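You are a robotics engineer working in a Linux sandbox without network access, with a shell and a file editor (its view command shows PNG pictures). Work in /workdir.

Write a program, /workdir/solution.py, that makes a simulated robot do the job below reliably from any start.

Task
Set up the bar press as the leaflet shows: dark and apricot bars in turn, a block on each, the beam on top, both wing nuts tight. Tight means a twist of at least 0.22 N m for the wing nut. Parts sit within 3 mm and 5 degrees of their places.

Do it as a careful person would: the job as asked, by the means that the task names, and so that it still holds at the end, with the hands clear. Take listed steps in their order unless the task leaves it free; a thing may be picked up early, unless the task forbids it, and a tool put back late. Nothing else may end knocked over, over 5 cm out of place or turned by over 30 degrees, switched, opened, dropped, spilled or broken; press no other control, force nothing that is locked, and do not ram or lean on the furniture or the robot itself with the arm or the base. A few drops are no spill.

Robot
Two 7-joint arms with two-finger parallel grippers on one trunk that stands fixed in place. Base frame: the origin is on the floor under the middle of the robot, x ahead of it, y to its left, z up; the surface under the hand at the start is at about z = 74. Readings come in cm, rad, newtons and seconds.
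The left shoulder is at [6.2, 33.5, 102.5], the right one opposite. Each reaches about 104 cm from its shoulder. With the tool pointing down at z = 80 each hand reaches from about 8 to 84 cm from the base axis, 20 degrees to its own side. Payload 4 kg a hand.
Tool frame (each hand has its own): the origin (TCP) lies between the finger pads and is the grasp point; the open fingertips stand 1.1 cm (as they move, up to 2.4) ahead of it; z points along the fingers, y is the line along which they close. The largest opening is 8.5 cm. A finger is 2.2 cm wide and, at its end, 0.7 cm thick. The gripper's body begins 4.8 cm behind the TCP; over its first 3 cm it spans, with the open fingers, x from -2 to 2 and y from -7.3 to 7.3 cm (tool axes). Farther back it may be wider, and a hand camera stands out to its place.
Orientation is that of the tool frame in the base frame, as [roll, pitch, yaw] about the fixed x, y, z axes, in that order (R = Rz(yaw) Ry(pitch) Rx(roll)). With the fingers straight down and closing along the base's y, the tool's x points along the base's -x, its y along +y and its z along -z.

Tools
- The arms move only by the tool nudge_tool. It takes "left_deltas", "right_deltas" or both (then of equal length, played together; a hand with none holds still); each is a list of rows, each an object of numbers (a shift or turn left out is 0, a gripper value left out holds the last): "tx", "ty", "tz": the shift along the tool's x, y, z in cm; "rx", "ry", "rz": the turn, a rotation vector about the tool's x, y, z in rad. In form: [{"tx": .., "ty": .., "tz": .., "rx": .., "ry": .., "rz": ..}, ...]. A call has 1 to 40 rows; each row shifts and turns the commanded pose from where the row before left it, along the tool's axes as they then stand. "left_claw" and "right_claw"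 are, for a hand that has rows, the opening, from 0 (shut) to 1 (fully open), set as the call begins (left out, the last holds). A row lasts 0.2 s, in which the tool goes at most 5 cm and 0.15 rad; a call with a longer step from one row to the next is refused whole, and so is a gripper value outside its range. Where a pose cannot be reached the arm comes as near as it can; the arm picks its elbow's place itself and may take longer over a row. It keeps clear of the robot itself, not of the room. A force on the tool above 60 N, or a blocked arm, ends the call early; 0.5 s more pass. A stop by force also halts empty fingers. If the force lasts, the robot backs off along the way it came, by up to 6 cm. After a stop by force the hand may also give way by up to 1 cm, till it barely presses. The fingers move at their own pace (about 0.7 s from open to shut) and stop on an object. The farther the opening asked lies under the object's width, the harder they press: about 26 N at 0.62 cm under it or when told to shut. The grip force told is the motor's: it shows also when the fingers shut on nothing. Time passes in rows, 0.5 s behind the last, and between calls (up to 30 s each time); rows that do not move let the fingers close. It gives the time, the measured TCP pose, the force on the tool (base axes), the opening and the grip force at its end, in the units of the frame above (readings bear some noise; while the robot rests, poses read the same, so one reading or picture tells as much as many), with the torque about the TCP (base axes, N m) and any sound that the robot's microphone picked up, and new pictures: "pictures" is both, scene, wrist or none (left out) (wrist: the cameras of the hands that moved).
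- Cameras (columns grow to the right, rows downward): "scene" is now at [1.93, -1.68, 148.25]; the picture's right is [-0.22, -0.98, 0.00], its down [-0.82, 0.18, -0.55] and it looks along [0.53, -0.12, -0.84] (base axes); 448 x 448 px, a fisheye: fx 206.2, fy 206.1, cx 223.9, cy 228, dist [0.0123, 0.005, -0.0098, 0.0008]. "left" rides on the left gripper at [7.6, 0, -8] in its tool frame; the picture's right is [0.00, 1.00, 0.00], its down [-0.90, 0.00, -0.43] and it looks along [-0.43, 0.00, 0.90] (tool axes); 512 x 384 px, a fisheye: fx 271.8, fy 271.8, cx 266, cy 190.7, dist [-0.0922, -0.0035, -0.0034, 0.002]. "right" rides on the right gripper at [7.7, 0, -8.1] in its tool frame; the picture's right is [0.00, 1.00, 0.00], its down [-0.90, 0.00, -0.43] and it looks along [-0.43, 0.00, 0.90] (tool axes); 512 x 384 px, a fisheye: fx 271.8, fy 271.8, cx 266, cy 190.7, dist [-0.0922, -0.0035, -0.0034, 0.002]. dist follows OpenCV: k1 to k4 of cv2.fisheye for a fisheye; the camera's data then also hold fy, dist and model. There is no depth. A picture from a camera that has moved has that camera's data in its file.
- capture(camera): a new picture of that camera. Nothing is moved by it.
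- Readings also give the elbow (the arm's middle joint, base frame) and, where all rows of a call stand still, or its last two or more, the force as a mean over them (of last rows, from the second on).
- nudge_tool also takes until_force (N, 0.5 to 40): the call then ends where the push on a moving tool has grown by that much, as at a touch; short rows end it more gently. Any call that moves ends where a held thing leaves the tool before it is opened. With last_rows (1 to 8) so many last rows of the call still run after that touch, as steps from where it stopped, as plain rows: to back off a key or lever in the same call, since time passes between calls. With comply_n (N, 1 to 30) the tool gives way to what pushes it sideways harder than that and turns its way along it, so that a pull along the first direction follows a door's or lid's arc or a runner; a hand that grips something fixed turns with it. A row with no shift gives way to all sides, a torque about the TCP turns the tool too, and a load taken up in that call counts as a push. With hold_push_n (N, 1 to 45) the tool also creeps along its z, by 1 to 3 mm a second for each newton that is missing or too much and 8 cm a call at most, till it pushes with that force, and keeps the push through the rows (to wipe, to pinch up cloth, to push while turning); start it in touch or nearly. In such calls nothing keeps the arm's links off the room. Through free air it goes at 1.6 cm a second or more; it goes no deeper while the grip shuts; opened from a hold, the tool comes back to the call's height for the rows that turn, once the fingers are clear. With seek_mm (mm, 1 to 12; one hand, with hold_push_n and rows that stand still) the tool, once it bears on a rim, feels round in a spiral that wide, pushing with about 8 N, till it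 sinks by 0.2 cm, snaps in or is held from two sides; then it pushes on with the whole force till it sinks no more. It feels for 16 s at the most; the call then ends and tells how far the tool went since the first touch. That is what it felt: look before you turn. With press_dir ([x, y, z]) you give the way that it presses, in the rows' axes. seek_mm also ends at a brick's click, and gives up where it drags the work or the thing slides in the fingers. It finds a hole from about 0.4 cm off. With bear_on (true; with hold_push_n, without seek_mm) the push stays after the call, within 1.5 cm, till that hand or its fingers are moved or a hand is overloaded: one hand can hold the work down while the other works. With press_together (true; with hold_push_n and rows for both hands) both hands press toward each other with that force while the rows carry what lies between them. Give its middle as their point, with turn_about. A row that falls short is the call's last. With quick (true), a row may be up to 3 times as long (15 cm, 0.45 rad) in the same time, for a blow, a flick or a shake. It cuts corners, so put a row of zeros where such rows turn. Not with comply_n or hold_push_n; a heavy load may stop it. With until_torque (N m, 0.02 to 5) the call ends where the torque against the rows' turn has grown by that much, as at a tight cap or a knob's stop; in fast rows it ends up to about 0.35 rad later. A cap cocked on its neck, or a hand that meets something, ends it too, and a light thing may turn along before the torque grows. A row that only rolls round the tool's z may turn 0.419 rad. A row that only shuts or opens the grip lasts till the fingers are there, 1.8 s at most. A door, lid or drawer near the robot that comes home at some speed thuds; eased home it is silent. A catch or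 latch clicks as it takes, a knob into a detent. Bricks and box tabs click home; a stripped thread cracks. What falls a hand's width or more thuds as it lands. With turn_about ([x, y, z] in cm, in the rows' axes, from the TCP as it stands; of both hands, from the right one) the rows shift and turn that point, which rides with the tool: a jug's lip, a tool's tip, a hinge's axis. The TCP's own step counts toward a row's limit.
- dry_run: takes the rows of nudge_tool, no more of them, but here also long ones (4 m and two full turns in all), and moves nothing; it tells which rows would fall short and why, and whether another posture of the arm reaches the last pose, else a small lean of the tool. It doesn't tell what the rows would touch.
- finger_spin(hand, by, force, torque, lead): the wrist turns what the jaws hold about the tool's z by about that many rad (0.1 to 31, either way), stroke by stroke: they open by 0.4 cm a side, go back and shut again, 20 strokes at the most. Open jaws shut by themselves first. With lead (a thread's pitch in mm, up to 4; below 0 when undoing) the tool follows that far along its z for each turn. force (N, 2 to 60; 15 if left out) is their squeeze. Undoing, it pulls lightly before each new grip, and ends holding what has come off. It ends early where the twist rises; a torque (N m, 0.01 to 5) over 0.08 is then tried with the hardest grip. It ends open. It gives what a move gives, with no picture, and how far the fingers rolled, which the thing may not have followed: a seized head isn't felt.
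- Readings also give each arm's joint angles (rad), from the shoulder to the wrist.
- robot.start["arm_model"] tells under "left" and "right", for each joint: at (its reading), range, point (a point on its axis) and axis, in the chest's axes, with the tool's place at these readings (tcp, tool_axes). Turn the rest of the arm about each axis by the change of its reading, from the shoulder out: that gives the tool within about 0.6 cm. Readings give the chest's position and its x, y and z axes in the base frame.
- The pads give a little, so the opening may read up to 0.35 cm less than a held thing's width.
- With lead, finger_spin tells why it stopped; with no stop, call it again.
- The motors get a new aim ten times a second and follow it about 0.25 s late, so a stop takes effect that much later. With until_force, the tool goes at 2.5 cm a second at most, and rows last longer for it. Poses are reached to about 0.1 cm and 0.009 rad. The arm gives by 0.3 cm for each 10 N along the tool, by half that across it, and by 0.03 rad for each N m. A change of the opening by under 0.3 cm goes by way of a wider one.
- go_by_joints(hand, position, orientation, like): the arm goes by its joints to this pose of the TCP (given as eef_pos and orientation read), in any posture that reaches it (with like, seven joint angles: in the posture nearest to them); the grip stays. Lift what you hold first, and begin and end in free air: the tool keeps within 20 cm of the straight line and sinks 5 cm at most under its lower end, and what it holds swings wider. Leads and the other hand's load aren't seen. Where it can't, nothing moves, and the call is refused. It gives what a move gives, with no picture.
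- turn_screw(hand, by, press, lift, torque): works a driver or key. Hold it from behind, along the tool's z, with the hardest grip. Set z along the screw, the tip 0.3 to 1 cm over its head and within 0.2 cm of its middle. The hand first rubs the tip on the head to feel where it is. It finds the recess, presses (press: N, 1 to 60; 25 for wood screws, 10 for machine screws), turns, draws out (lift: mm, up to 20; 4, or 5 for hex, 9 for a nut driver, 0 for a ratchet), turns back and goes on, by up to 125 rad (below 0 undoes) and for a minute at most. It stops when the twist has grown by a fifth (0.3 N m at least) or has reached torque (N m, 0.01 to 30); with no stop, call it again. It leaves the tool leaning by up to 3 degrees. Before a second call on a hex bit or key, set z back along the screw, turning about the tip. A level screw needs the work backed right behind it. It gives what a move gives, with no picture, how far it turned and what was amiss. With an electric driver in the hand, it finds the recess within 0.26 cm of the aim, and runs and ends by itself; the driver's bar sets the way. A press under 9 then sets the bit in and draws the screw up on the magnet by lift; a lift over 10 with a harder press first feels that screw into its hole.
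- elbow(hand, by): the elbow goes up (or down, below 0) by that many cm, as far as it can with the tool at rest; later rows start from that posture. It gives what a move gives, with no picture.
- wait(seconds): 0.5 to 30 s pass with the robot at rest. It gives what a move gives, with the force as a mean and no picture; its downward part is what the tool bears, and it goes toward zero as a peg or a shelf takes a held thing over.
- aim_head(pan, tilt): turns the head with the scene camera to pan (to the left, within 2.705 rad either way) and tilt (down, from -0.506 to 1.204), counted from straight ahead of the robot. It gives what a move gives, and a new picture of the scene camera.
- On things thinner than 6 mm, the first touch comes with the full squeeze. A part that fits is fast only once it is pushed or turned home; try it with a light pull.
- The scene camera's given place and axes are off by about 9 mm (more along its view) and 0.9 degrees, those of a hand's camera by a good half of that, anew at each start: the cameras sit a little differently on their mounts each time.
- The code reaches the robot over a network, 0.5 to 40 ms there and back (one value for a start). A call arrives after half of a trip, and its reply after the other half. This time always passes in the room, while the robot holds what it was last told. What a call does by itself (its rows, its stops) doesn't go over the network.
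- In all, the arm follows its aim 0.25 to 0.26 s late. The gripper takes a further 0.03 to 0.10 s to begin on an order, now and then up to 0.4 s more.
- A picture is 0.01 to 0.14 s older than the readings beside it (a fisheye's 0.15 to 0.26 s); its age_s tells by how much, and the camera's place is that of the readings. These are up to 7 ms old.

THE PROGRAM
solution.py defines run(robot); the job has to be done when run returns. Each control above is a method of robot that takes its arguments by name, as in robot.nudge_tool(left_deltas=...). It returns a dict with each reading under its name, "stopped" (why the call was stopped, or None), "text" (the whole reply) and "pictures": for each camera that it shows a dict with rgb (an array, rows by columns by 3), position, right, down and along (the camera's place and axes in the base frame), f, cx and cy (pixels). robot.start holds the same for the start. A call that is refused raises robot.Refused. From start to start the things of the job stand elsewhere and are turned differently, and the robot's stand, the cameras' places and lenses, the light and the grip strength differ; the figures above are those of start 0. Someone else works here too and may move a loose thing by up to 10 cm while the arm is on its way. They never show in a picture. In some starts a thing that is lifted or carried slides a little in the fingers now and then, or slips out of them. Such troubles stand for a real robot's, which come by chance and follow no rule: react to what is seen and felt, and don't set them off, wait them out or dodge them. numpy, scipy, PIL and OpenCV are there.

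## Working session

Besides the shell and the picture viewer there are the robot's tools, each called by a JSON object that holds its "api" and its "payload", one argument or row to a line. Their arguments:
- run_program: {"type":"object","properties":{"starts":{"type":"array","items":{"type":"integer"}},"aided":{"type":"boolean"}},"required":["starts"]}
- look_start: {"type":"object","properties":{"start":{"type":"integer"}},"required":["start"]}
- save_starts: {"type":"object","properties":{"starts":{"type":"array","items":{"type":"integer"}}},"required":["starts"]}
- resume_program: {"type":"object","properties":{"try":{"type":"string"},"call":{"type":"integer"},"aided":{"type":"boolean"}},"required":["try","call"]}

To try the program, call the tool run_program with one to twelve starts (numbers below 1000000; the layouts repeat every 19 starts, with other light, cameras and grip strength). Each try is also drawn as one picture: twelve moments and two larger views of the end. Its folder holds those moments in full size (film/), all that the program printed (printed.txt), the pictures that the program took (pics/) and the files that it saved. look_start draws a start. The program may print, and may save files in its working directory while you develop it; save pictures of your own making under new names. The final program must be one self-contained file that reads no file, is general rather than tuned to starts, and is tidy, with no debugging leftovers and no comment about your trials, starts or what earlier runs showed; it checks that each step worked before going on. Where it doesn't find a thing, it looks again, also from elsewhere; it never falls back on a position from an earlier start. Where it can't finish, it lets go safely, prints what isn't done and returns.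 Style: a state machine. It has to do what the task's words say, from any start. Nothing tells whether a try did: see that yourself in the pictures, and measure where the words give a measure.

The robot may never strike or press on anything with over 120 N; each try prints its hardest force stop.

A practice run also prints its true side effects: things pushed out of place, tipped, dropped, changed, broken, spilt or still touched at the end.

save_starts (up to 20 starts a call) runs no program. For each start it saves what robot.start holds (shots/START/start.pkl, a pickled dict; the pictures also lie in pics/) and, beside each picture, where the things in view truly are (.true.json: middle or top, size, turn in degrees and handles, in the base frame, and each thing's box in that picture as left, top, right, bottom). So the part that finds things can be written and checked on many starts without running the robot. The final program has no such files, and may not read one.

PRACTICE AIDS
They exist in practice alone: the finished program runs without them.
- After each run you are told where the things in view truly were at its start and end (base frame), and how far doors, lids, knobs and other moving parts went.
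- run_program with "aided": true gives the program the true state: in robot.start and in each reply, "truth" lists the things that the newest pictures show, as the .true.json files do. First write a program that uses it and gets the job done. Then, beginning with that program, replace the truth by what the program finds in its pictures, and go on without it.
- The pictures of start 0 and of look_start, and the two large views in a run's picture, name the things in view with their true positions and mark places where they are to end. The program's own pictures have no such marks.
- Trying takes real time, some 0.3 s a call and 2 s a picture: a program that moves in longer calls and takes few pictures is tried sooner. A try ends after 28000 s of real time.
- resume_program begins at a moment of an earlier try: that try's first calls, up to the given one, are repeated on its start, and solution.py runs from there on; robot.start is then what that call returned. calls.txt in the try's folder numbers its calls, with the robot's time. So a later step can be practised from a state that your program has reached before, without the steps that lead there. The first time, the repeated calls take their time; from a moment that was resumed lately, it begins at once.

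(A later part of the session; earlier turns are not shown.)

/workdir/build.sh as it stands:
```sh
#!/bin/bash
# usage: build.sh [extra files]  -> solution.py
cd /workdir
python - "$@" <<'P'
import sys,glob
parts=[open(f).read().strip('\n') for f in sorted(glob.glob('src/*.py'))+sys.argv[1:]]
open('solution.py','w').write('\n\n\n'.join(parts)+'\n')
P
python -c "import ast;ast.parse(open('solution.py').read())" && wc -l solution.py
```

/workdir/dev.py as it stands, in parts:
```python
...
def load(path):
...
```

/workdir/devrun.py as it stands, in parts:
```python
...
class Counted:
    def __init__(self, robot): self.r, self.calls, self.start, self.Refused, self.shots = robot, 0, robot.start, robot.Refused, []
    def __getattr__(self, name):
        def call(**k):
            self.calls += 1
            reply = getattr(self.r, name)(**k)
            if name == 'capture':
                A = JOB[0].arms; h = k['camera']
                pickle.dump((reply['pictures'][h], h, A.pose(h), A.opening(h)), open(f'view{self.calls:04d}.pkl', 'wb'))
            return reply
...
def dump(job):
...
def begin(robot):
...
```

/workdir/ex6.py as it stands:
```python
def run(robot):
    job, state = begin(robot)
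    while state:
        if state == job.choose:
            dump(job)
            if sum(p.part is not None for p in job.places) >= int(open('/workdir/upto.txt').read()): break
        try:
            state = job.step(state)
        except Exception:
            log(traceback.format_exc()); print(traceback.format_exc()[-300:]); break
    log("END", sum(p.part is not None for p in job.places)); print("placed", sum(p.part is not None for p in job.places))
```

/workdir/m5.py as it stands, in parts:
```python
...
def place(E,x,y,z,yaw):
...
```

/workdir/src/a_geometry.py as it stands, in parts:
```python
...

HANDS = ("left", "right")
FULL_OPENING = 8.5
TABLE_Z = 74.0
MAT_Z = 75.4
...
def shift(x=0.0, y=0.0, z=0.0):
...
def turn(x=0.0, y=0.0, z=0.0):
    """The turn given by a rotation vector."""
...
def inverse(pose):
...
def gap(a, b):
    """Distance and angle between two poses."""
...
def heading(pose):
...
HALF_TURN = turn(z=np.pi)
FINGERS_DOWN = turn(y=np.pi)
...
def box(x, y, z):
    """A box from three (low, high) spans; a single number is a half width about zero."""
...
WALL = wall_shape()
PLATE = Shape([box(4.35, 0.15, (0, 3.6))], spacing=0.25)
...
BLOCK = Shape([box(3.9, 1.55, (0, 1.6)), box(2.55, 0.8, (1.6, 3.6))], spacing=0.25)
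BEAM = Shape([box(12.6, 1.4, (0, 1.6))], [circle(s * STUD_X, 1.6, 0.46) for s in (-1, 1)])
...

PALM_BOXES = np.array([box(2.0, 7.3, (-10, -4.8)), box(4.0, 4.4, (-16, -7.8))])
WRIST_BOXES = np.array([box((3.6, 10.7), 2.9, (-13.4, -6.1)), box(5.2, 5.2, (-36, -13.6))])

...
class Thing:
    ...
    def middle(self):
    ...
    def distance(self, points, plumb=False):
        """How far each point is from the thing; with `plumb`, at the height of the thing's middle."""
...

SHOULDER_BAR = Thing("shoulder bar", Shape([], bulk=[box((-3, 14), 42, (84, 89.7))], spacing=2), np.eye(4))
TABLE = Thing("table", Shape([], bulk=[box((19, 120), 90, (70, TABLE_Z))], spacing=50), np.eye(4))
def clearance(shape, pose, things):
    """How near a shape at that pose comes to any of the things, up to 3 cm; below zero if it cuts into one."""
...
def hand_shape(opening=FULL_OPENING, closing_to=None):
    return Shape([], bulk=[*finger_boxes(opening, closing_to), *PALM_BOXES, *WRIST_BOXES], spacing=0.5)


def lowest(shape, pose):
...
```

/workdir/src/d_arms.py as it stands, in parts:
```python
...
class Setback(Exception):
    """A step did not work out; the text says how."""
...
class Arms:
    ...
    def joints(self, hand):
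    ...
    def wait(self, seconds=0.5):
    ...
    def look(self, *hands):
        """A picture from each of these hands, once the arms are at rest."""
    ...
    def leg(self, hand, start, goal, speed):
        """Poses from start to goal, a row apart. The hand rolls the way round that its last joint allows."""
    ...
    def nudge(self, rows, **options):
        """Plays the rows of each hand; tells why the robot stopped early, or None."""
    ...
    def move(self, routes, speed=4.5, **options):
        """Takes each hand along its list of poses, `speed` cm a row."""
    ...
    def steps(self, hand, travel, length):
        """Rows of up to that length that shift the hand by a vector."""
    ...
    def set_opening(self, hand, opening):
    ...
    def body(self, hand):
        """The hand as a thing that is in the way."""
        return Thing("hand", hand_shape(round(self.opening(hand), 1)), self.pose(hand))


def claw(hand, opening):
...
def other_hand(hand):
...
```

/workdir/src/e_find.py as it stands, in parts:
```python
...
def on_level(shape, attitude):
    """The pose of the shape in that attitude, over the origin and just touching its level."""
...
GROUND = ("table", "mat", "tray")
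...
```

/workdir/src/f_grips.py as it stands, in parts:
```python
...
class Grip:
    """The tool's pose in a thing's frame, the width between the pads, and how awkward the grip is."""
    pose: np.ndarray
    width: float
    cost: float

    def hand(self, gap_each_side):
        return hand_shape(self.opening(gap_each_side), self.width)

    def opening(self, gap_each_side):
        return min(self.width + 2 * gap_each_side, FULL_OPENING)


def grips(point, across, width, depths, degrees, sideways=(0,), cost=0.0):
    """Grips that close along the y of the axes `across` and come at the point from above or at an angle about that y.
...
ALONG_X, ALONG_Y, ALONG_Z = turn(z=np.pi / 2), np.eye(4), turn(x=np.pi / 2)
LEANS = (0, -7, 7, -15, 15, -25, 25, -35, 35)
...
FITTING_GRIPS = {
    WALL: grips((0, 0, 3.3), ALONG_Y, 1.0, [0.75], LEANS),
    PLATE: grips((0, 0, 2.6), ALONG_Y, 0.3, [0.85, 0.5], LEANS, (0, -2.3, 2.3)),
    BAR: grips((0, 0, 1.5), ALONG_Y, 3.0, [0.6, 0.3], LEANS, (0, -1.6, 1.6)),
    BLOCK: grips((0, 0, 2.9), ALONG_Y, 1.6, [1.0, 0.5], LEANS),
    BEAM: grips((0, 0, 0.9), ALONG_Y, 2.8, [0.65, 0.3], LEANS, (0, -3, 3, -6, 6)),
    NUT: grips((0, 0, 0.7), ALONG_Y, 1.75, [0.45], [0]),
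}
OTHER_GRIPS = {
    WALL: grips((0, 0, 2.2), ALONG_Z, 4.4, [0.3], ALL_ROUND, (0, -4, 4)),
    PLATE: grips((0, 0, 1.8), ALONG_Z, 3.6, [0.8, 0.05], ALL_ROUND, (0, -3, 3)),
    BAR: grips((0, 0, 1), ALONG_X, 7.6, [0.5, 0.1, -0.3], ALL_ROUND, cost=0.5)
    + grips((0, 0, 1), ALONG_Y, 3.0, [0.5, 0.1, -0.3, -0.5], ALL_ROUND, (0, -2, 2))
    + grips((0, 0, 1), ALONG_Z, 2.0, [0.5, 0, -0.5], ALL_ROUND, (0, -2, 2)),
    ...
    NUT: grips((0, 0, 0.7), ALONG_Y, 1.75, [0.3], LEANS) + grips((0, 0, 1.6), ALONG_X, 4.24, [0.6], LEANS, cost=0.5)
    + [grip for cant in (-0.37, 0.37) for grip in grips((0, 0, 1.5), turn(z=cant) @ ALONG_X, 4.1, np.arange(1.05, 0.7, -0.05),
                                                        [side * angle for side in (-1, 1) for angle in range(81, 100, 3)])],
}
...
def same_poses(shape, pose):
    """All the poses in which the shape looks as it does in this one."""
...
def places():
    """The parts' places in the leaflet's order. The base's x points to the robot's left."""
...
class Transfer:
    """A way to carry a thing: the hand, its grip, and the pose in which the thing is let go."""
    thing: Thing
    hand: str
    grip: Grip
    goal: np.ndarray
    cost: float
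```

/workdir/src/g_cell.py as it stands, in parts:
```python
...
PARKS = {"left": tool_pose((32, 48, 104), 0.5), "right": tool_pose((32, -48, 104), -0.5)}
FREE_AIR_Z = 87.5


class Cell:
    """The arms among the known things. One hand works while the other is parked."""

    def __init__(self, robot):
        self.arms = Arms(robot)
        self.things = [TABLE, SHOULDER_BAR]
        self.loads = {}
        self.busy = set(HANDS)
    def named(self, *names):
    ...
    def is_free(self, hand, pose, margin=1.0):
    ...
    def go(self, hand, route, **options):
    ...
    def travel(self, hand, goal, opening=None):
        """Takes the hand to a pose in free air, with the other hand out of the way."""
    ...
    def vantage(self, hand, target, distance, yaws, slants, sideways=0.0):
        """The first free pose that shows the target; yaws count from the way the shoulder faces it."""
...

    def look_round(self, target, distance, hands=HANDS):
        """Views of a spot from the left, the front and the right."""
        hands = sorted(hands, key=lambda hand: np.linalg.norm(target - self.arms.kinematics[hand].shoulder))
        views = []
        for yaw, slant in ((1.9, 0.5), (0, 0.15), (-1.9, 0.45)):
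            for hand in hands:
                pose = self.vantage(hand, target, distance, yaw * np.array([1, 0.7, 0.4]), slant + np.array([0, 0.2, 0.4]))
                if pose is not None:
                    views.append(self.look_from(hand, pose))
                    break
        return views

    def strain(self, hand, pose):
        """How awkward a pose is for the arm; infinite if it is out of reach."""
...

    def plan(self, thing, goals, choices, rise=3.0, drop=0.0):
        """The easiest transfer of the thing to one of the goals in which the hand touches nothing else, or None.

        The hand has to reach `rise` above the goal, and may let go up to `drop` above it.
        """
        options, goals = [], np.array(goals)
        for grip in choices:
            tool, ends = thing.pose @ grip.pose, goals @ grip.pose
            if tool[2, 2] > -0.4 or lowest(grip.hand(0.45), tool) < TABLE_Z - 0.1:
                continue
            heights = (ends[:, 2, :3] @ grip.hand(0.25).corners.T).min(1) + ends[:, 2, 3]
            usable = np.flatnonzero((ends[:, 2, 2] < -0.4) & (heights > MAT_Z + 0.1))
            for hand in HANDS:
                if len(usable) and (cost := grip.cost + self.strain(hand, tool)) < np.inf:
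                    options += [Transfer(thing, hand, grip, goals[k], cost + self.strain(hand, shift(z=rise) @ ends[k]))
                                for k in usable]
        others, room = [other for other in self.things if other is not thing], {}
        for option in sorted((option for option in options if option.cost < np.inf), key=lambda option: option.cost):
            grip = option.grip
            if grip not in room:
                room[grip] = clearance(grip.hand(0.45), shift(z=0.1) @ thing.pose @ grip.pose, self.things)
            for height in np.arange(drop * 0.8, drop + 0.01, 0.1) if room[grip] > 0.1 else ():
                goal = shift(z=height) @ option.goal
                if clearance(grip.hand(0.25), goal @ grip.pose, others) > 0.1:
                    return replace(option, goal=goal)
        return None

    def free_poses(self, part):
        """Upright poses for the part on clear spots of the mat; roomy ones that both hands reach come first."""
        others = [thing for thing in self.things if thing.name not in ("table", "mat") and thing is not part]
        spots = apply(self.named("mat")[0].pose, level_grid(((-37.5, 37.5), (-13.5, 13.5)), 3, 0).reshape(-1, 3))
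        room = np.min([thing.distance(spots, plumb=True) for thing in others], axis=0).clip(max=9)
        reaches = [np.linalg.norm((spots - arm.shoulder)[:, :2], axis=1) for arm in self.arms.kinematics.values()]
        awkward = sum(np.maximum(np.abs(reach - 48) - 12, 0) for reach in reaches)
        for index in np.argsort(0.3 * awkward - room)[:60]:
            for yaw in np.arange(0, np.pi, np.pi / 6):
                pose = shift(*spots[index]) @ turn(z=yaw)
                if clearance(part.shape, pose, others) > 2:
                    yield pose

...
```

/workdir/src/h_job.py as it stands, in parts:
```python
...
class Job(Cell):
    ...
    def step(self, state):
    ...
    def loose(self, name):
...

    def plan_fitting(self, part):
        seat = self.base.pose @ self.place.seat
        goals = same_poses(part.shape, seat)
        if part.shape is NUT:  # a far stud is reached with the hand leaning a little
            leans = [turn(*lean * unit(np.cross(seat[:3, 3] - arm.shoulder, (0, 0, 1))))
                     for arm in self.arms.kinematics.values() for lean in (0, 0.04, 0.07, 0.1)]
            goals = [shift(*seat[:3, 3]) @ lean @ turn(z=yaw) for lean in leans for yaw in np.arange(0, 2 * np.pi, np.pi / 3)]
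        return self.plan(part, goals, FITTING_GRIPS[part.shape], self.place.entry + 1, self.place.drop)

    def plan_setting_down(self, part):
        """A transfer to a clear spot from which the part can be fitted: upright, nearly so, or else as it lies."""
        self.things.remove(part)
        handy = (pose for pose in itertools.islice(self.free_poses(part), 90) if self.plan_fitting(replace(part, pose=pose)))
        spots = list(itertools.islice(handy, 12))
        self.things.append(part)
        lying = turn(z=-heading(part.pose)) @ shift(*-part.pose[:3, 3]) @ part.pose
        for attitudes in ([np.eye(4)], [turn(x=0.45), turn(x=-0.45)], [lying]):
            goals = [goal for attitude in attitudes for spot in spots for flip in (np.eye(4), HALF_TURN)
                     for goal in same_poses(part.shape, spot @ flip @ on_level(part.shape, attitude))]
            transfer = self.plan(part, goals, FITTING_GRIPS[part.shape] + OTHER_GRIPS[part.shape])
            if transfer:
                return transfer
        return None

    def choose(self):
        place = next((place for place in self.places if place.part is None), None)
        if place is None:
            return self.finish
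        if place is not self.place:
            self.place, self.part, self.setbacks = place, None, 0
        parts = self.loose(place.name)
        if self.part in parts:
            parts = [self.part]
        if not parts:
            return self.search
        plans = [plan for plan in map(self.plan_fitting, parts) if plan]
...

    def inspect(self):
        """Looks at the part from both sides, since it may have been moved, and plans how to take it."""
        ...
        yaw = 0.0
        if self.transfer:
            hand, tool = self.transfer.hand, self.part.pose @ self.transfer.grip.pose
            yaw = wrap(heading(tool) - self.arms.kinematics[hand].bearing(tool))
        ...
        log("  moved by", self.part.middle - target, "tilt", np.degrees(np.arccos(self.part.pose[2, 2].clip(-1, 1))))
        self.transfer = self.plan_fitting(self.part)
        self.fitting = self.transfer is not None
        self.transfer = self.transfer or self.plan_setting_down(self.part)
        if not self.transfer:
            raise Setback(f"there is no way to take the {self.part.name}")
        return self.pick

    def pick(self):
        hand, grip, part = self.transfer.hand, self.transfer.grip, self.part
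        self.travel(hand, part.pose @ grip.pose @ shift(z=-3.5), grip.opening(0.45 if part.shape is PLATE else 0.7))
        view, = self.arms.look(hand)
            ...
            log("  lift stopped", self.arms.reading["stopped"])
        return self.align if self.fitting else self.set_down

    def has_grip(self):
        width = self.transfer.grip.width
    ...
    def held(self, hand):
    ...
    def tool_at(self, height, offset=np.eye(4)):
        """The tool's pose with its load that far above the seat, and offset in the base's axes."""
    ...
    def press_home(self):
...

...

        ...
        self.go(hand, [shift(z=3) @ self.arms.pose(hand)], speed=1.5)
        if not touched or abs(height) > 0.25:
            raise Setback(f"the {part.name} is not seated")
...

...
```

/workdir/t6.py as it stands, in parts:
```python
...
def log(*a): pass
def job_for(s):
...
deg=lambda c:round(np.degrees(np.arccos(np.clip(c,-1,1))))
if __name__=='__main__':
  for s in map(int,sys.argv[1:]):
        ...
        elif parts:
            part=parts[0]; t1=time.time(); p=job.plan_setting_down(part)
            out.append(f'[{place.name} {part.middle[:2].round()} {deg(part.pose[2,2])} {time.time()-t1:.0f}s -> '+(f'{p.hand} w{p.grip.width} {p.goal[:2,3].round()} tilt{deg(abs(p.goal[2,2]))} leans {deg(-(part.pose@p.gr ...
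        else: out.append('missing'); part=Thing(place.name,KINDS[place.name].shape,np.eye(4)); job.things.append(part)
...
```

```bash
cd /workdir
python - <<'E'
import re
p='src/g_cell.py'; s=open(p).read()
s=s.replace('''    def look_round(self, target, distance, hands=HANDS):
        """Views of a spot from the left, the front and the right."""
        hands = sorted(hands, key=lambda hand: np.linalg.norm(target - self.arms.kinematics[hand].shoulder))
        views = []
        for yaw, slant in ((1.9, 0.5), (0, 0.15), (-1.9, 0.45)):
            for hand in hands:
                pose = self.vantage(hand, target, distance, yaw * np.array([1, 0.7, 0.4]), slant + np.array([0, 0.2, 0.4]))
''','''    def look_round(self, target, distance, hands=HANDS, sides=THREE_SIDES):
        """Views of a spot from several sides, each given as yaw and slant."""
        hands = sorted(hands, key=lambda hand: np.linalg.norm(target - self.arms.kinematics[hand].shoulder))
        views = []
        for yaw, slant in sides:
            for hand in hands:
                pose = self.vantage(hand, target, distance, yaw * np.array([1, 0.7, 0.4]), slant + np.array([0, -0.2, 0.2, -0.45, 0.4]))
''')
s=s.replace('''FREE_AIR_Z = 87.5
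''','''FREE_AIR_Z = 87.5
MEETING_POINT = (42, 0, 95)
THREE_SIDES = ((1.9, 0.5), (0, 0.15), (-1.9, 0.45))
SIX_SIDES = ((2.0, 0.6), (1.0, 0.55), (0, 0.05), (0, -0.5), (-1.0, 0.55), (-2.0, 0.6))


def offering(hand, roll):
    """The pose in which a hand holds its load out toward the other hand."""
    return shift(*MEETING_POINT) @ turn(x=-0.8 * SIDES[hand]) @ FINGERS_DOWN @ turn(z=roll)
''')
a=s.index('    def plan(self'); b=s.index('    def free_poses')
s=s[:a]+'''    def holds(self, thing, choices, hands=HANDS):
        """The hands and grips that reach the thing, each with its cost; the easiest come first."""
        found = []
        for grip in choices:
            tool = thing.pose @ grip.pose
            if tool[2, 2] < -0.4 and lowest(grip.hand(0.45), tool) > TABLE_Z - 0.1:
                found += [(hand, grip, grip.cost + self.strain(hand, tool)) for hand in hands]
        return sorted((hold for hold in found if hold[2] < np.inf), key=lambda hold: hold[2])

    def has_room(self, thing, grip, giver=None):
        """Whether the open hand fits round the thing, also beside a hand that gives it."""
        hand, tool = grip.hand(0.45), thing.pose @ grip.pose
        return (clearance(hand, shift(z=0.1) @ tool, self.things) > 0.1
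                and (giver is None or clearance(hand, tool, [giver]) > HAND_GAP))

    def plan(self, thing, goals, choices, giver=None, rise=3.0, drop=0.0):
        """The easiest transfer of the thing to one of the goals in which the hand touches nothing else, or None.

        The hand has to reach `rise` above the goal, and may let go up to `drop` above it.
        """
        options, goals = [], np.array(goals)
        for hand, grip, cost in self.holds(thing, choices, [other_hand(giver.name)] if giver else HANDS):
            ends = goals @ grip.pose
            heights = (ends[:, 2, :3] @ grip.hand(0.25).corners.T).min(1) + ends[:, 2, 3]
            options += [Transfer(thing, hand, grip, goals[k], cost + self.strain(hand, shift(z=rise) @ ends[k]))
                        for k in np.flatnonzero((ends[:, 2, 2] < -0.4) & (heights > MAT_Z + 0.1))]
        others = [other for other in self.things if other is not thing]
        has_room = functools.cache(lambda grip: self.has_room(thing, grip, giver))
        for option in sorted((option for option in options if option.cost < np.inf), key=lambda option: option.cost):
            for height in np.arange(drop * 0.8, drop + 0.01, 0.1) if has_room(option.grip) else ():
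                goal = shift(z=height) @ option.goal
                if clearance(option.grip.hand(0.25), goal @ option.grip.pose, others) > 0.1:
                    return replace(option, goal=goal)
        return None

'''+s[b:]
s=s.replace("MEETING_POINT = (42, 0, 95)\n","MEETING_POINT = (42, 0, 95)\nHAND_GAP = 0.6\n")
open(p,'w').write(s)
p='src/a_geometry.py'; s=open(p).read()
s=s.replace('HANDS = ("left", "right")\n','HANDS = ("left", "right")\nSIDES = {"left": 1, "right": -1}\n')
open(p,'w').write(s)
p='src/d_arms.py'; s=open(p).read()
s=s.replace('return Thing("hand", hand_shape','return Thing(hand, hand_shape')
open(p,'w').write(s)
p='src/h_job.py'; s=open(p).read()
s=s.replace("def plan_fitting(self, part):","def plan_fitting(self, part, giver=None):")
s=s.replace("FITTING_GRIPS[part.shape], self.place.entry + 1, self.place.drop)","FITTING_GRIPS[part.shape], giver, self.place.entry + 1, self.place.drop)")
s=s.replace('''    def choose(self):''','''    def plan_handing_over(self, part):
        """A transfer to the other hand, which can then fit the part."""
        holds = (hold for hold in self.holds(part, OTHER_GRIPS[part.shape] + FITTING_GRIPS[part.shape]) if self.has_room(part, hold[1]))
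        plans = []
        for hand, grip, cost in itertools.islice(holds, 150):
            if plans and cost > min(plan.cost for plan in plans) - 1.5:
                break
            for tool in (offering(hand, roll) for roll in np.arange(0, 2 * np.pi, np.pi / 4)):
                offered = replace(part, pose=tool @ inverse(grip.pose))
                onward = self.is_free(hand, tool) and self.plan_fitting(offered, Thing(hand, grip.hand(0.5), tool))
                if onward:
                    plans.append(Transfer(part, hand, grip, offered.pose, cost + onward.cost))
        return min(plans, key=lambda plan: plan.cost, default=None)

    def choose(self):''')
s=s.replace("if not touched or abs(height) > 0.25:","if abs(height) > 0.25:")
open(p,'w').write(s)
E
cat > t7.py <<'E'
exec(open('/workdir/t6.py').read().split("if __name__")[0])
def show(job,part):
    t=time.time(); p=job.plan_handing_over(part)
    if not p: print(part.name,'NONE',time.time()-t); return
    tool=p.goal@p.grip.pose; g=Thing(p.hand,p.grip.hand(0.5),tool); q=job.plan_fitting(replace(part,pose=p.goal),g)
    tb=p.goal@q.grip.pose
    print(part.name,f'{time.time()-t:.0f}s',p.hand,p.grip.width,'A',p.grip.pose[:3,3],p.grip.pose[:3,2],'B',q.grip.pose[:3,3],q.grip.pose[:3,2],'cost %.1f'%p.cost,'gap %.1f'%clearance(q.grip.hand(.45),tb,[g]),tb[:3,2])
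    return p.hand,tool,p.grip.width,tb,q.grip.width
out=[]
job=job_for(13)
for k,shape in ((0,WALL),(2,PLATE),(5,PLATE),(11,BLOCK),(15,BEAM)):
    job.place=job.places[k]; part=Thing(job.place.name,shape,shift(40,-3,MAT_Z)@turn(z=0.3)@on_level(shape,turn(x=np.pi/2)))
    old=job.things; job.things=[t for t in old if t.name in ('table','mat','base','leaflet','shoulder bar')]+[part]; out.append(show(job,part)); job.things=old
for s in (10,12):
    job=job_for(s); job.place=job.places[17]; part=min(job.named('nut'),key=lambda t:abs(t.pose[2,2])); out.append(show(job,part))
job=job_for(9); job.place=job.places[11]; part=min(job.named('block'),key=lambda t:t.pose[2,2]); out.append(show(job,part))
job=job_for(8); job.place=job.places[15]; part=job.named('beam')[0]; out.append(show(job,part))
pickle.dump([o for o in out if o],open('v/meet.pkl','wb'))
E
OMP_NUM_THREADS=1 python t7.py
```

```text
wall 2s left 4.4 A [-4.    1.92  2.2 ] [ 0. -1.  0.] B [ 0.21 -0.    5.01] [-0.12  0.   -0.99] cost 2.5 gap 1.0 [-0.12  0.69 -0.71]
plate 3s left 3.6 A [-3.    2.28  1.8 ] [ 0. -1.  0.] B [ 0.42 -0.    4.15] [-0.26  0.   -0.97] cost 3.7 gap 0.8 [-0.26  0.67 -0.69]
plate 4s left 3.6 A [-3.    2.28  1.8 ] [ 0. -1.  0.] B [ 2.3  -0.    4.21] [-0.  0. -1.] cost 3.8 gap 1.3 [-0.    0.7  -0.72]
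block 1s right 5.1 A [0.   1.61 2.9 ] [-0. -1.  0.] B [-0.    0.    4.36] [ 0.  0. -1.] cost 1.4 gap 1.6 [ 0.   -0.7  -0.72]
beam 9s left 1.6 A [-0.32  1.84  0.8 ] [ 0.17 -0.98  0.  ] B [ 3.21 -0.    2.64] [-0.12  0.   -0.99] cost 2.5 gap 0.7 [-0.12  0.71 -0.7 ]
nut NONE 1.4907631874084473
nut NONE 3.2913827896118164
block NONE 0.37854743003845215
beam NONE 0.40715622901916504
```

```bash
cd /workdir; cat > t8.py <<'E'
exec(open('/workdir/t6.py').read().split("if __name__")[0])
def dbg(job,part):
    H=job.holds(part,OTHER_GRIPS[part.shape]+FITTING_GRIPS[part.shape]); R=[h for h in H if job.has_room(part,h[1])]
    print(part.name,part.middle,part.pose[2,:3],len(H),len(R))
    for h,g,c in (R or H)[:6]:
        tool=part.pose@g.pose
        print('  ',h,g.width,g.pose[:3,3],g.pose[:3,2],round(c,2),deg(-tool[2,2]),[(t.name,round(float(x),2)) for t in job.things if (x:=clearance(g.hand(.45),shift(z=.1)@tool,[t]))<0.3])
    print('   near',[(t.name,t.middle.round(1)) for t in job.things if t is not part and t.name not in GROUND and t.distance(part.middle[None])[0]<9])
for s in (10,12):
    job=job_for(s); job.place=job.places[17]; part=min(job.named('nut'),key=lambda t:abs(t.pose[2,2])); dbg(job,part)
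job=job_for(9); job.place=job.places[11]; part=min(job.named('block'),key=lambda t:t.pose[2,2]); dbg(job,part)
job=job_for(8); job.place=job.places[15]; part=job.named('beam')[0]; dbg(job,part)
E
OMP_NUM_THREADS=1 python t8.py
```

```text
nut [ 38.02 -39.06  74.9 ] [-0.37  0.92 -0.12] 30 12
   right 4.1 [-0.53  1.36  1.35] [ 0.36 -0.93  0.1 ] 0.96 1 [('table', 0.1)]
   right 4.1 [-0.53  1.36  1.35] [ 0.36 -0.93  0.1 ] 0.96 1 [('table', 0.1)]
   right 4.1 [-0.55  1.41  1.34] [ 0.36 -0.93  0.1 ] 1.03 1 [('table', 0.15)]
   right 4.1 [-0.55  1.41  1.34] [ 0.36 -0.93  0.1 ] 1.03 1 [('table', 0.15)]
   right 4.1 [-0.54  1.4   1.26] [ 0.36 -0.92  0.16] 1.09 2 [('table', 0.14)]
   right 4.1 [-0.54  1.4   1.26] [ 0.36 -0.92  0.16] 1.09 2 [('table', 0.14)]
   near [('block', array([ 41.7, -31.2,  77.2]))]
nut [ 57.77 -44.5   75.  ] [-0.35 -0.94 -0.05] 72 44
   right 4.1 [-0.49 -1.27  1.43] [0.36 0.93 0.05] 0.24 1 [('table', 0.12)]
   right 4.1 [-0.49 -1.27  1.43] [0.36 0.93 0.05] 0.24 1 [('table', 0.12)]
   right 4.1 [-0.51 -1.32  1.43] [0.36 0.93 0.05] 0.32 1 [('table', 0.17)]
   right 4.1 [-0.51 -1.32  1.43] [0.36 0.93 0.05] 0.32 1 [('table', 0.17)]
   right 4.1 [-0.51 -1.32  1.5 ] [0.36 0.93 0.  ] 0.36 3 [('table', 0.12)]
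   right 4.1 [-0.51 -1.32  1.5 ] [ 0.36  0.93 -0.  ] 0.36 3 [('table', 0.12)]
   near [('dark bar', array([ 49.7, -42.9,  75. ]))]
block [76.29 -8.22 75.36] [ 0.    0.93 -0.37] 51 18
   right 7.8 [0.   0.67 0.34] [-0.   -0.77  0.64] 1.12 18 []
   left 7.8 [0.   0.56 0.23] [-0.   -0.64  0.77] 1.43 28 []
   right 7.8 [0.   0.76 0.46] [-0.   -0.87  0.5 ] 1.44 8 []
   right 7.8 [0.   0.67 0.34] [-0.   -0.77  0.64] 1.44 18 []
   left 7.8 [0.   0.67 0.34] [-0.   -0.77  0.64] 1.69 18 []
   left 7.8 [0.   0.67 0.34] [-0.   -0.77  0.64] 1.69 18 []
   near [('leaflet', array([89. ,  4.7, 85.5]))]
beam [20.06 11.07 76.2 ] [0. 0. 1.] 230 0
   right 2.8 [ 0.   -0.    3.21] [-0.  0. -1.] 0.0 0 [('shoulder bar', -1.24)]
   right 2.8 [ 0.   -0.    2.66] [-0.  0. -1.] 0.0 0 [('shoulder bar', -1.24)]
   right 2.8 [ 0.21 -0.    2.64] [-0.12  0.   -0.99] 0.14 7 [('shoulder bar', -1.24), ('mat', 0.22)]
   right 2.8 [ 0.37 -0.    3.17] [-0.17  0.   -0.98] 0.2 10 [('shoulder bar', -1.24)]
   right 2.8 [ 0.45 -0.    2.6 ] [-0.26  0.   -0.97] 0.33 15 [('shoulder bar', -1.24), ('mat', 0.09)]
   right 2.8 [ 0.   -0.    3.51] [-0.  0. -1.] 0.45 0 [('shoulder bar', -1.24)]
   near []
```

```bash
cd /workdir; python - <<'E'
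p='src/a_geometry.py'; s=open(p).read()
s=s.replace('''PALM_BOXES = np.array([box(2.0, 7.3, (-10, -4.8)), box(4.0, 4.4, (-16, -7.8))])
''','''def palm_boxes(opening):
    return np.array([box(2.0, 6.4 + 0.9 * opening / FULL_OPENING, (-10, -4.8)), box(4.0, 4.4, (-16, -7.8))])


''').replace("*PALM_BOXES","*palm_boxes(opening)")
open(p,'w').write(s)
p='src/b_view.py'; s=open(p).read()
s=s.replace("PALM_BOXES","palm_boxes(FULL_OPENING)")
open(p,'w').write(s)
p='src/f_grips.py'; s=open(p).read()
s=s.replace('''    """The tool's pose in a thing's frame, the width between the pads, and how awkward the grip is."""
    pose: np.ndarray
    width: float
    cost: float
''','''    """The tool's pose in a thing's frame, the width between the pads, and how awkward the grip is.

    With a `cant`, the hand comes that much askew and the thing straightens between the closing pads.
    """
    pose: np.ndarray
    width: float
    cost: float
    cant: np.ndarray = None

    def on(self, thing):
        """The tool's pose for taking the thing."""
        return thing.pose @ (self.pose if self.cant is None else self.cant @ self.pose)
''')
s=s.replace('''    BEAM: grips((0, 0, 0.9), ALONG_Y, 2.8, [0.65, 0.3], LEANS, (0, -3, 3, -6, 6)),''',
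'''    BEAM: grips((0, 0, 0.9), ALONG_Y, 2.8, [0.65, 0.3], LEANS, (0, -3, 3, -6, 6))
    + [replace(grip, cant=shift(y=1.4 * side) @ turn(x=-angle * side) @ shift(y=-1.4 * side))
       for side in (-1, 1) for angle in (0.2, 0.28) for grip in grips((0, 0, 0.9), ALONG_Y, 2.8, [0.5], [0], cost=10 * angle)],''')
open(p,'w').write(s)
p='src/g_cell.py'; s=open(p).read()
s=s.replace("tool = thing.pose @ grip.pose","tool = grip.on(thing)").replace("grip.hand(0.45), thing.pose @ grip.pose","grip.hand(0.45), grip.on(thing)")
s=s.replace("(ends[:, 2, 2] < -0.4)","(ends[:, 2, 2] < -0.3)")
s=s.replace('''def offering(hand, roll):''','''def offering(hand, roll, lean=0.8):''').replace("turn(x=-0.8 * SIDES[hand])","turn(x=-lean * SIDES[hand])")
open(p,'w').write(s)
p='src/h_job.py'; s=open(p).read()
s=s.replace("self.part.pose @ self.transfer.grip.pose","self.transfer.grip.on(self.part)").replace("part.pose @ grip.pose","grip.on(part)")
s=s.replace("for tool in (offering(hand, roll) for roll in np.arange(0, 2 * np.pi, np.pi / 4)):","for tool in (offering(hand, roll, lean) for roll in np.arange(0, 2 * np.pi, np.pi / 4) for lean in (0.8, 1.2)):")
s=s.replace("cost + onward.cost))","cost + self.strain(hand, tool) + onward.cost))")
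s=s.replace("min(plan.cost for plan in plans) - 1.5","min(plan.cost for plan in plans) - 3.0")
a=s.index("    def plan_setting_down"); b=s.index("    def plan_handing_over")
s=s[:a]+'''    def plan_setting_down(self, part, attitudes):
        """A transfer to a clear spot from which the part can be fitted, in the first of the attitudes that can be had."""
        self.things.remove(part)
        handy = (pose for pose in itertools.islice(self.free_poses(part), 90) if self.plan_fitting(replace(part, pose=pose)))
        spots = list(itertools.islice(handy, 18))
        self.things.append(part)
        plans = (self.plan(part, [goal for spot in spots for flip in (np.eye(4), HALF_TURN)
                                  for goal in same_poses(part.shape, spot @ flip @ on_level(part.shape, attitude))],
                           FITTING_GRIPS[part.shape] + OTHER_GRIPS[part.shape]) for attitude in attitudes if spots)
        return next(filter(None, plans), None)

    def plan_taking(self, part):
        """The best way to go on with a part: fit it, stand it up, hand it over, or at least bring it to a handier spot."""
        nearly_upright = [turn(x=tilt) for tilt in (0, 0.3, -0.3, 0.45, -0.45)]
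        lying = turn(z=-heading(part.pose)) @ shift(*-part.pose[:3, 3]) @ part.pose
        for then, plan in ((self.align, lambda: self.plan_fitting(part)),
                           (self.set_down, lambda: self.plan_setting_down(part, nearly_upright)),
                           (self.hand_over, lambda: self.plan_handing_over(part)),
                           (self.set_down, lambda: self.plan_setting_down(part, [lying]))):
            transfer = plan()
            if transfer:
                return replace(transfer, then=then)
        raise Setback(f"there is no way to take the {part.name}")

    def hand_over(self):
        pass

'''+s[b:]
open(p,'w').write(s)
p='src/f_grips.py'; s=open(p).read()
s=s.replace('''the pose in which the thing is let go."""''','''the pose in which the thing is let go, and the state that takes it there."""''')
s=s.rstrip('\n')+"\n    then: object = None\n"
open(p,'w').write(s)
p='t6.py'; s=open(p).read()
s=s.replace("p=job.plan_setting_down(part)","p=job.plan_taking(part)").replace("f'{p.hand} w{","f'{p.then.__name__} {p.hand} w{")
open(p,'w').write(s)
E
(OMP_NUM_THREADS=1 python t6.py 0 3 4 7 8 > /tmp/a.txt 2>&1 &); OMP_NUM_THREADS=1 python t6.py 9 10 12 14; sleep 5; cat /tmp/a.txt
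```

```text
9 10 [block [76. -8.] 112 5s -> hand_over right w7.8 [42.  0.] tilt51 leans 8,69 c6.3]
10 10 missing [dark bar [ 64. -16.] 90 1s -> set_down left w7.6 [36. -3.] tilt0 leans 50,40 c5.0] [nut [ 38. -39.] 97 6s -> set_down right w4.1 [30. -1.] tilt83 leans 1,1 c1.0]
12 26 [dark bar [ 50. -43.] 0 7s -> set_down right w3.0 [45. -8.] tilt0 leans 0,0 c1.5] [nut [ 58. -44.] 93 13s -> set_down right w4.1 [30.  0.] tilt87 leans 1,1 c0.6]
14 16 [apricot bar [ 54. -53.] 0 10s -> set_down right w7.6 [41. 27.] tilt0 leans 0,0 c0.5] [block [ 43. -57.] 112 2s -> set_down right w5.1 [ 38. -21.] tilt17 leans 52,43 c4.1]
0 7 [block [ 56. -51.] 90 2s -> set_down right w5.1 [ 41. -25.] tilt0 leans 50,40 c2.8]
3 7 [apricot bar [ 69. -28.] 90 2s -> set_down left w7.6 [ 41. -21.] tilt17 leans 50,23 c4.6]
4 12 [apricot bar [ 65. -48.] 0 7s -> set_down right w7.6 [ 52. -10.] tilt0 leans 0,0 c0.5]
7 7 p:l0.9 [nut [ 58. -32.] 0 2s -> set_down right w4.24 [46. -9.] tilt0 leans 25,25 c1.8]
8 9 [apricot bar [ 53. -40.] 90 4s -> set_down right w7.6 [28.  0.] tilt0 leans 60,30 c4.4] b:r2.2
```

```bash
cd /workdir; python - <<'E'
p='src/f_grips.py'; s=open(p).read()
s=s.replace('''grips((0, 0, 1.5), turn(z=cant) @ ALONG_X, 4.1, np.arange(1.05, 0.7, -0.05),
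                                                        [side * angle for side in (-1, 1) for angle in range(81, 100, 3)])]''','''grips((0, 0, 1.45), turn(z=cant) @ ALONG_X, 4.1, np.arange(1.0, 0.35, -0.06),
                                                        [side * angle for side in (-1, 1) for angle in range(72, 100, 4)])]''')
open(p,'w').write(s)
E
(OMP_NUM_THREADS=1 python t6.py 10 > /tmp/a.txt 2>&1 &); OMP_NUM_THREADS=1 python t6.py 12; cat /tmp/a.txt
cat > ex9.py <<'E'
import random
SCEN = {2: (0, "0l 1m 2l 3l 4m 5m 16m 17l 15m 11m 7m"), 5: (1, "1a 2m 3l 4l 5m 15l 12m 16m"), 13: (2, "2a 5a 6h 3h 16a 17a"), 15: (4, "4a 5h 6a 11h 15a"),
        17: (7, "7h 10h 12h 16h 15h"), 18: (11, "11a 14h 13h 15h 16a 17h"), 6: (0, "0h 1h 2h 7h 11h"), 16: (0, "")}
def meet(job):
    A = job.arms
    for hand, ta, wa, tb, wb in pickle.load(open('/workdir/v/meet.pkl', 'rb')):
        other = other_hand(hand)
        job.busy = set(HANDS); job.travel(hand, ta, wa)
        log('A', gap(A.pose(hand), ta), A.joints(hand))
        job.go(other, [tb @ shift(z=-12)], **claw(other, wb + 1))
        log('B', gap(A.pose(other), tb @ shift(z=-12)), A.joints(other))
        for k in (8, 2, 1, 1):
            st = A.nudge({other: [{'tz': 1.0}] * k}, until_force=5)
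            log('  ', (inverse(tb) @ A.pose(other))[:3, 3], gap(A.pose(hand), ta), st, A.reading['text'][:300] if gap(A.pose(other), tb)[0] > 0.3 and k == 1 else '')
        A.look(*HANDS); A.robot.capture(camera='scene') if 0 else None
        A.nudge({hand: [{'tz': -2}] * 4}); job.go(hand, [PARKS[hand]])
def run(robot):
    job, state = begin(robot); A = job.arms
    s = int(os.getcwd().split('start')[-1]); n, todo = SCEN[s]; rnd = random.Random(s)
    if s == 16: return meet(job)
    while not (state == job.choose and sum(p.part is not None for p in job.places) >= n):
        state = job.step(state)
    for item in todo.split():
        try:
            job.place = job.places[int(item[:-1])]; job.part = None
            plans = [p for p in map(job.plan_fitting, job.loose(job.place.name)) if p]
            job.transfer = min(plans, key=lambda p: p.cost); job.part = job.transfer.thing
            if job.inspect() != job.pick: continue
            job.pick(); hand = job.transfer.hand; wide = claw(hand, job.transfer.grip.width + 0.5)
            goal = job.tool_at(job.place.entry + job.place.dip + 0.7, job.place.slant)
            if item[-1] == 'l':
                A.move({hand: [shift(rnd.uniform(-1, 1), rnd.uniform(-1, 1), rnd.uniform(1, 3)) @ A.pose(hand)]}, speed=1.0)
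                A.nudge({hand: A.steps(hand, (0, -1, 2), 0.8)}, **wide)
            elif item[-1] == 'm':
                route = job.route(hand, shift(z=2) @ goal); job.go(hand, route[:1])
                P = A.leg(hand, A.pose(hand), route[1], 4.5); k = int(len(P) * rnd.uniform(0.2, 0.6))
                job.go(hand, [P[k]]); A.move({hand: [P[min(k + 3, len(P) - 1)]]}, **wide)
            else:
                off = shift(rnd.uniform(-1, 1), rnd.uniform(-1, 1), 2) if item[-1] == 'h' else shift(z=0.5)
                job.travel(hand, off @ goal); A.set_opening(hand, job.transfer.grip.width + 0.5)
            lost = job.held(hand); del job.loads[hand]; A.wait(); A.move({hand: [shift(z=3) @ A.pose(hand)]}, speed=1.5)
            first = A.robot.calls
            target = np.array([*lost.middle[:2], 78]); views = job.look_round(target, 24, sides=SIX_SIDES)
            dump(job)
            pickle.dump(dict(name=lost.name, pose=lost.pose, first=first, last=A.robot.calls, truth=A.robot.truths[-len(views):], item=item), open(f'drop{A.robot.calls:04d}.pkl', 'wb'))
            log('DROP', item, lost.name, lost.middle, len(views))
        except Exception:
            log(item, traceback.format_exc()); job.loads.clear()
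            A.set_opening(job.transfer.hand, 6); A.move({job.transfer.hand: [shift(z=5) @ A.pose(job.transfer.hand)]})
E
python - <<'E'
p='/workdir/devrun.py'; s=open(p).read()
s=s.replace("self.Refused, self.shots = robot, 0, robot.start, robot.Refused, []","self.Refused, self.truths = robot, 0, robot.start, robot.Refused, []")
s=s.replace("h = k['camera']\n","h = k['camera']; self.truths.append(reply.get('truth'))\n")
open(p,'w').write(s)
p='/workdir/src/h_job.py'; s=open(p).read()
s=s.replace('''        self.transfer = self.plan_fitting(self.part)
        self.fitting = self.transfer is not None
        self.transfer = self.transfer or self.plan_setting_down(self.part)
        if not self.transfer:
            raise Setback(f"there is no way to take the {self.part.name}")
''','''        self.transfer = self.plan_taking(self.part)
        self.fitting = self.transfer.then == self.align
''').replace("return self.align if self.fitting else self.set_down\n\n    def has_grip","return self.transfer.then\n\n    def has_grip")
open(p,'w').write(s)
E
sed -n 1,200p ex6.py >/dev/null; ./build.sh devrun.py ex9.py
```

```text
12 15 [dark bar [ 50. -43.] 0 8s -> set_down right w3.0 [45. -8.] tilt0 leans 0,0 c1.5] [nut [ 58. -44.] 93 1s -> set_down right w4.1 [33. -8.] tilt0 leans 21,72 c4.8]
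10 7 missing [dark bar [ 64. -16.] 90 2s -> set_down left w7.6 [36. -3.] tilt0 leans 50,40 c5.0] [nut [ 38. -39.] 97 2s -> set_down right w4.1 [30.  5.] tilt17 leans 25,56 c4.2]
1721 solution.py
```

```bash
cd /workdir; grep -n "^def " devrun.py ex6.py; python -m pyflakes solution.py 2>/dev/null | head
```

```text
devrun.py:5:def log(*a):
devrun.py:19:def dump(job):
devrun.py:26:def restore(robot, path):
devrun.py:34:def begin(robot):
ex6.py:1:def run(robot):
```

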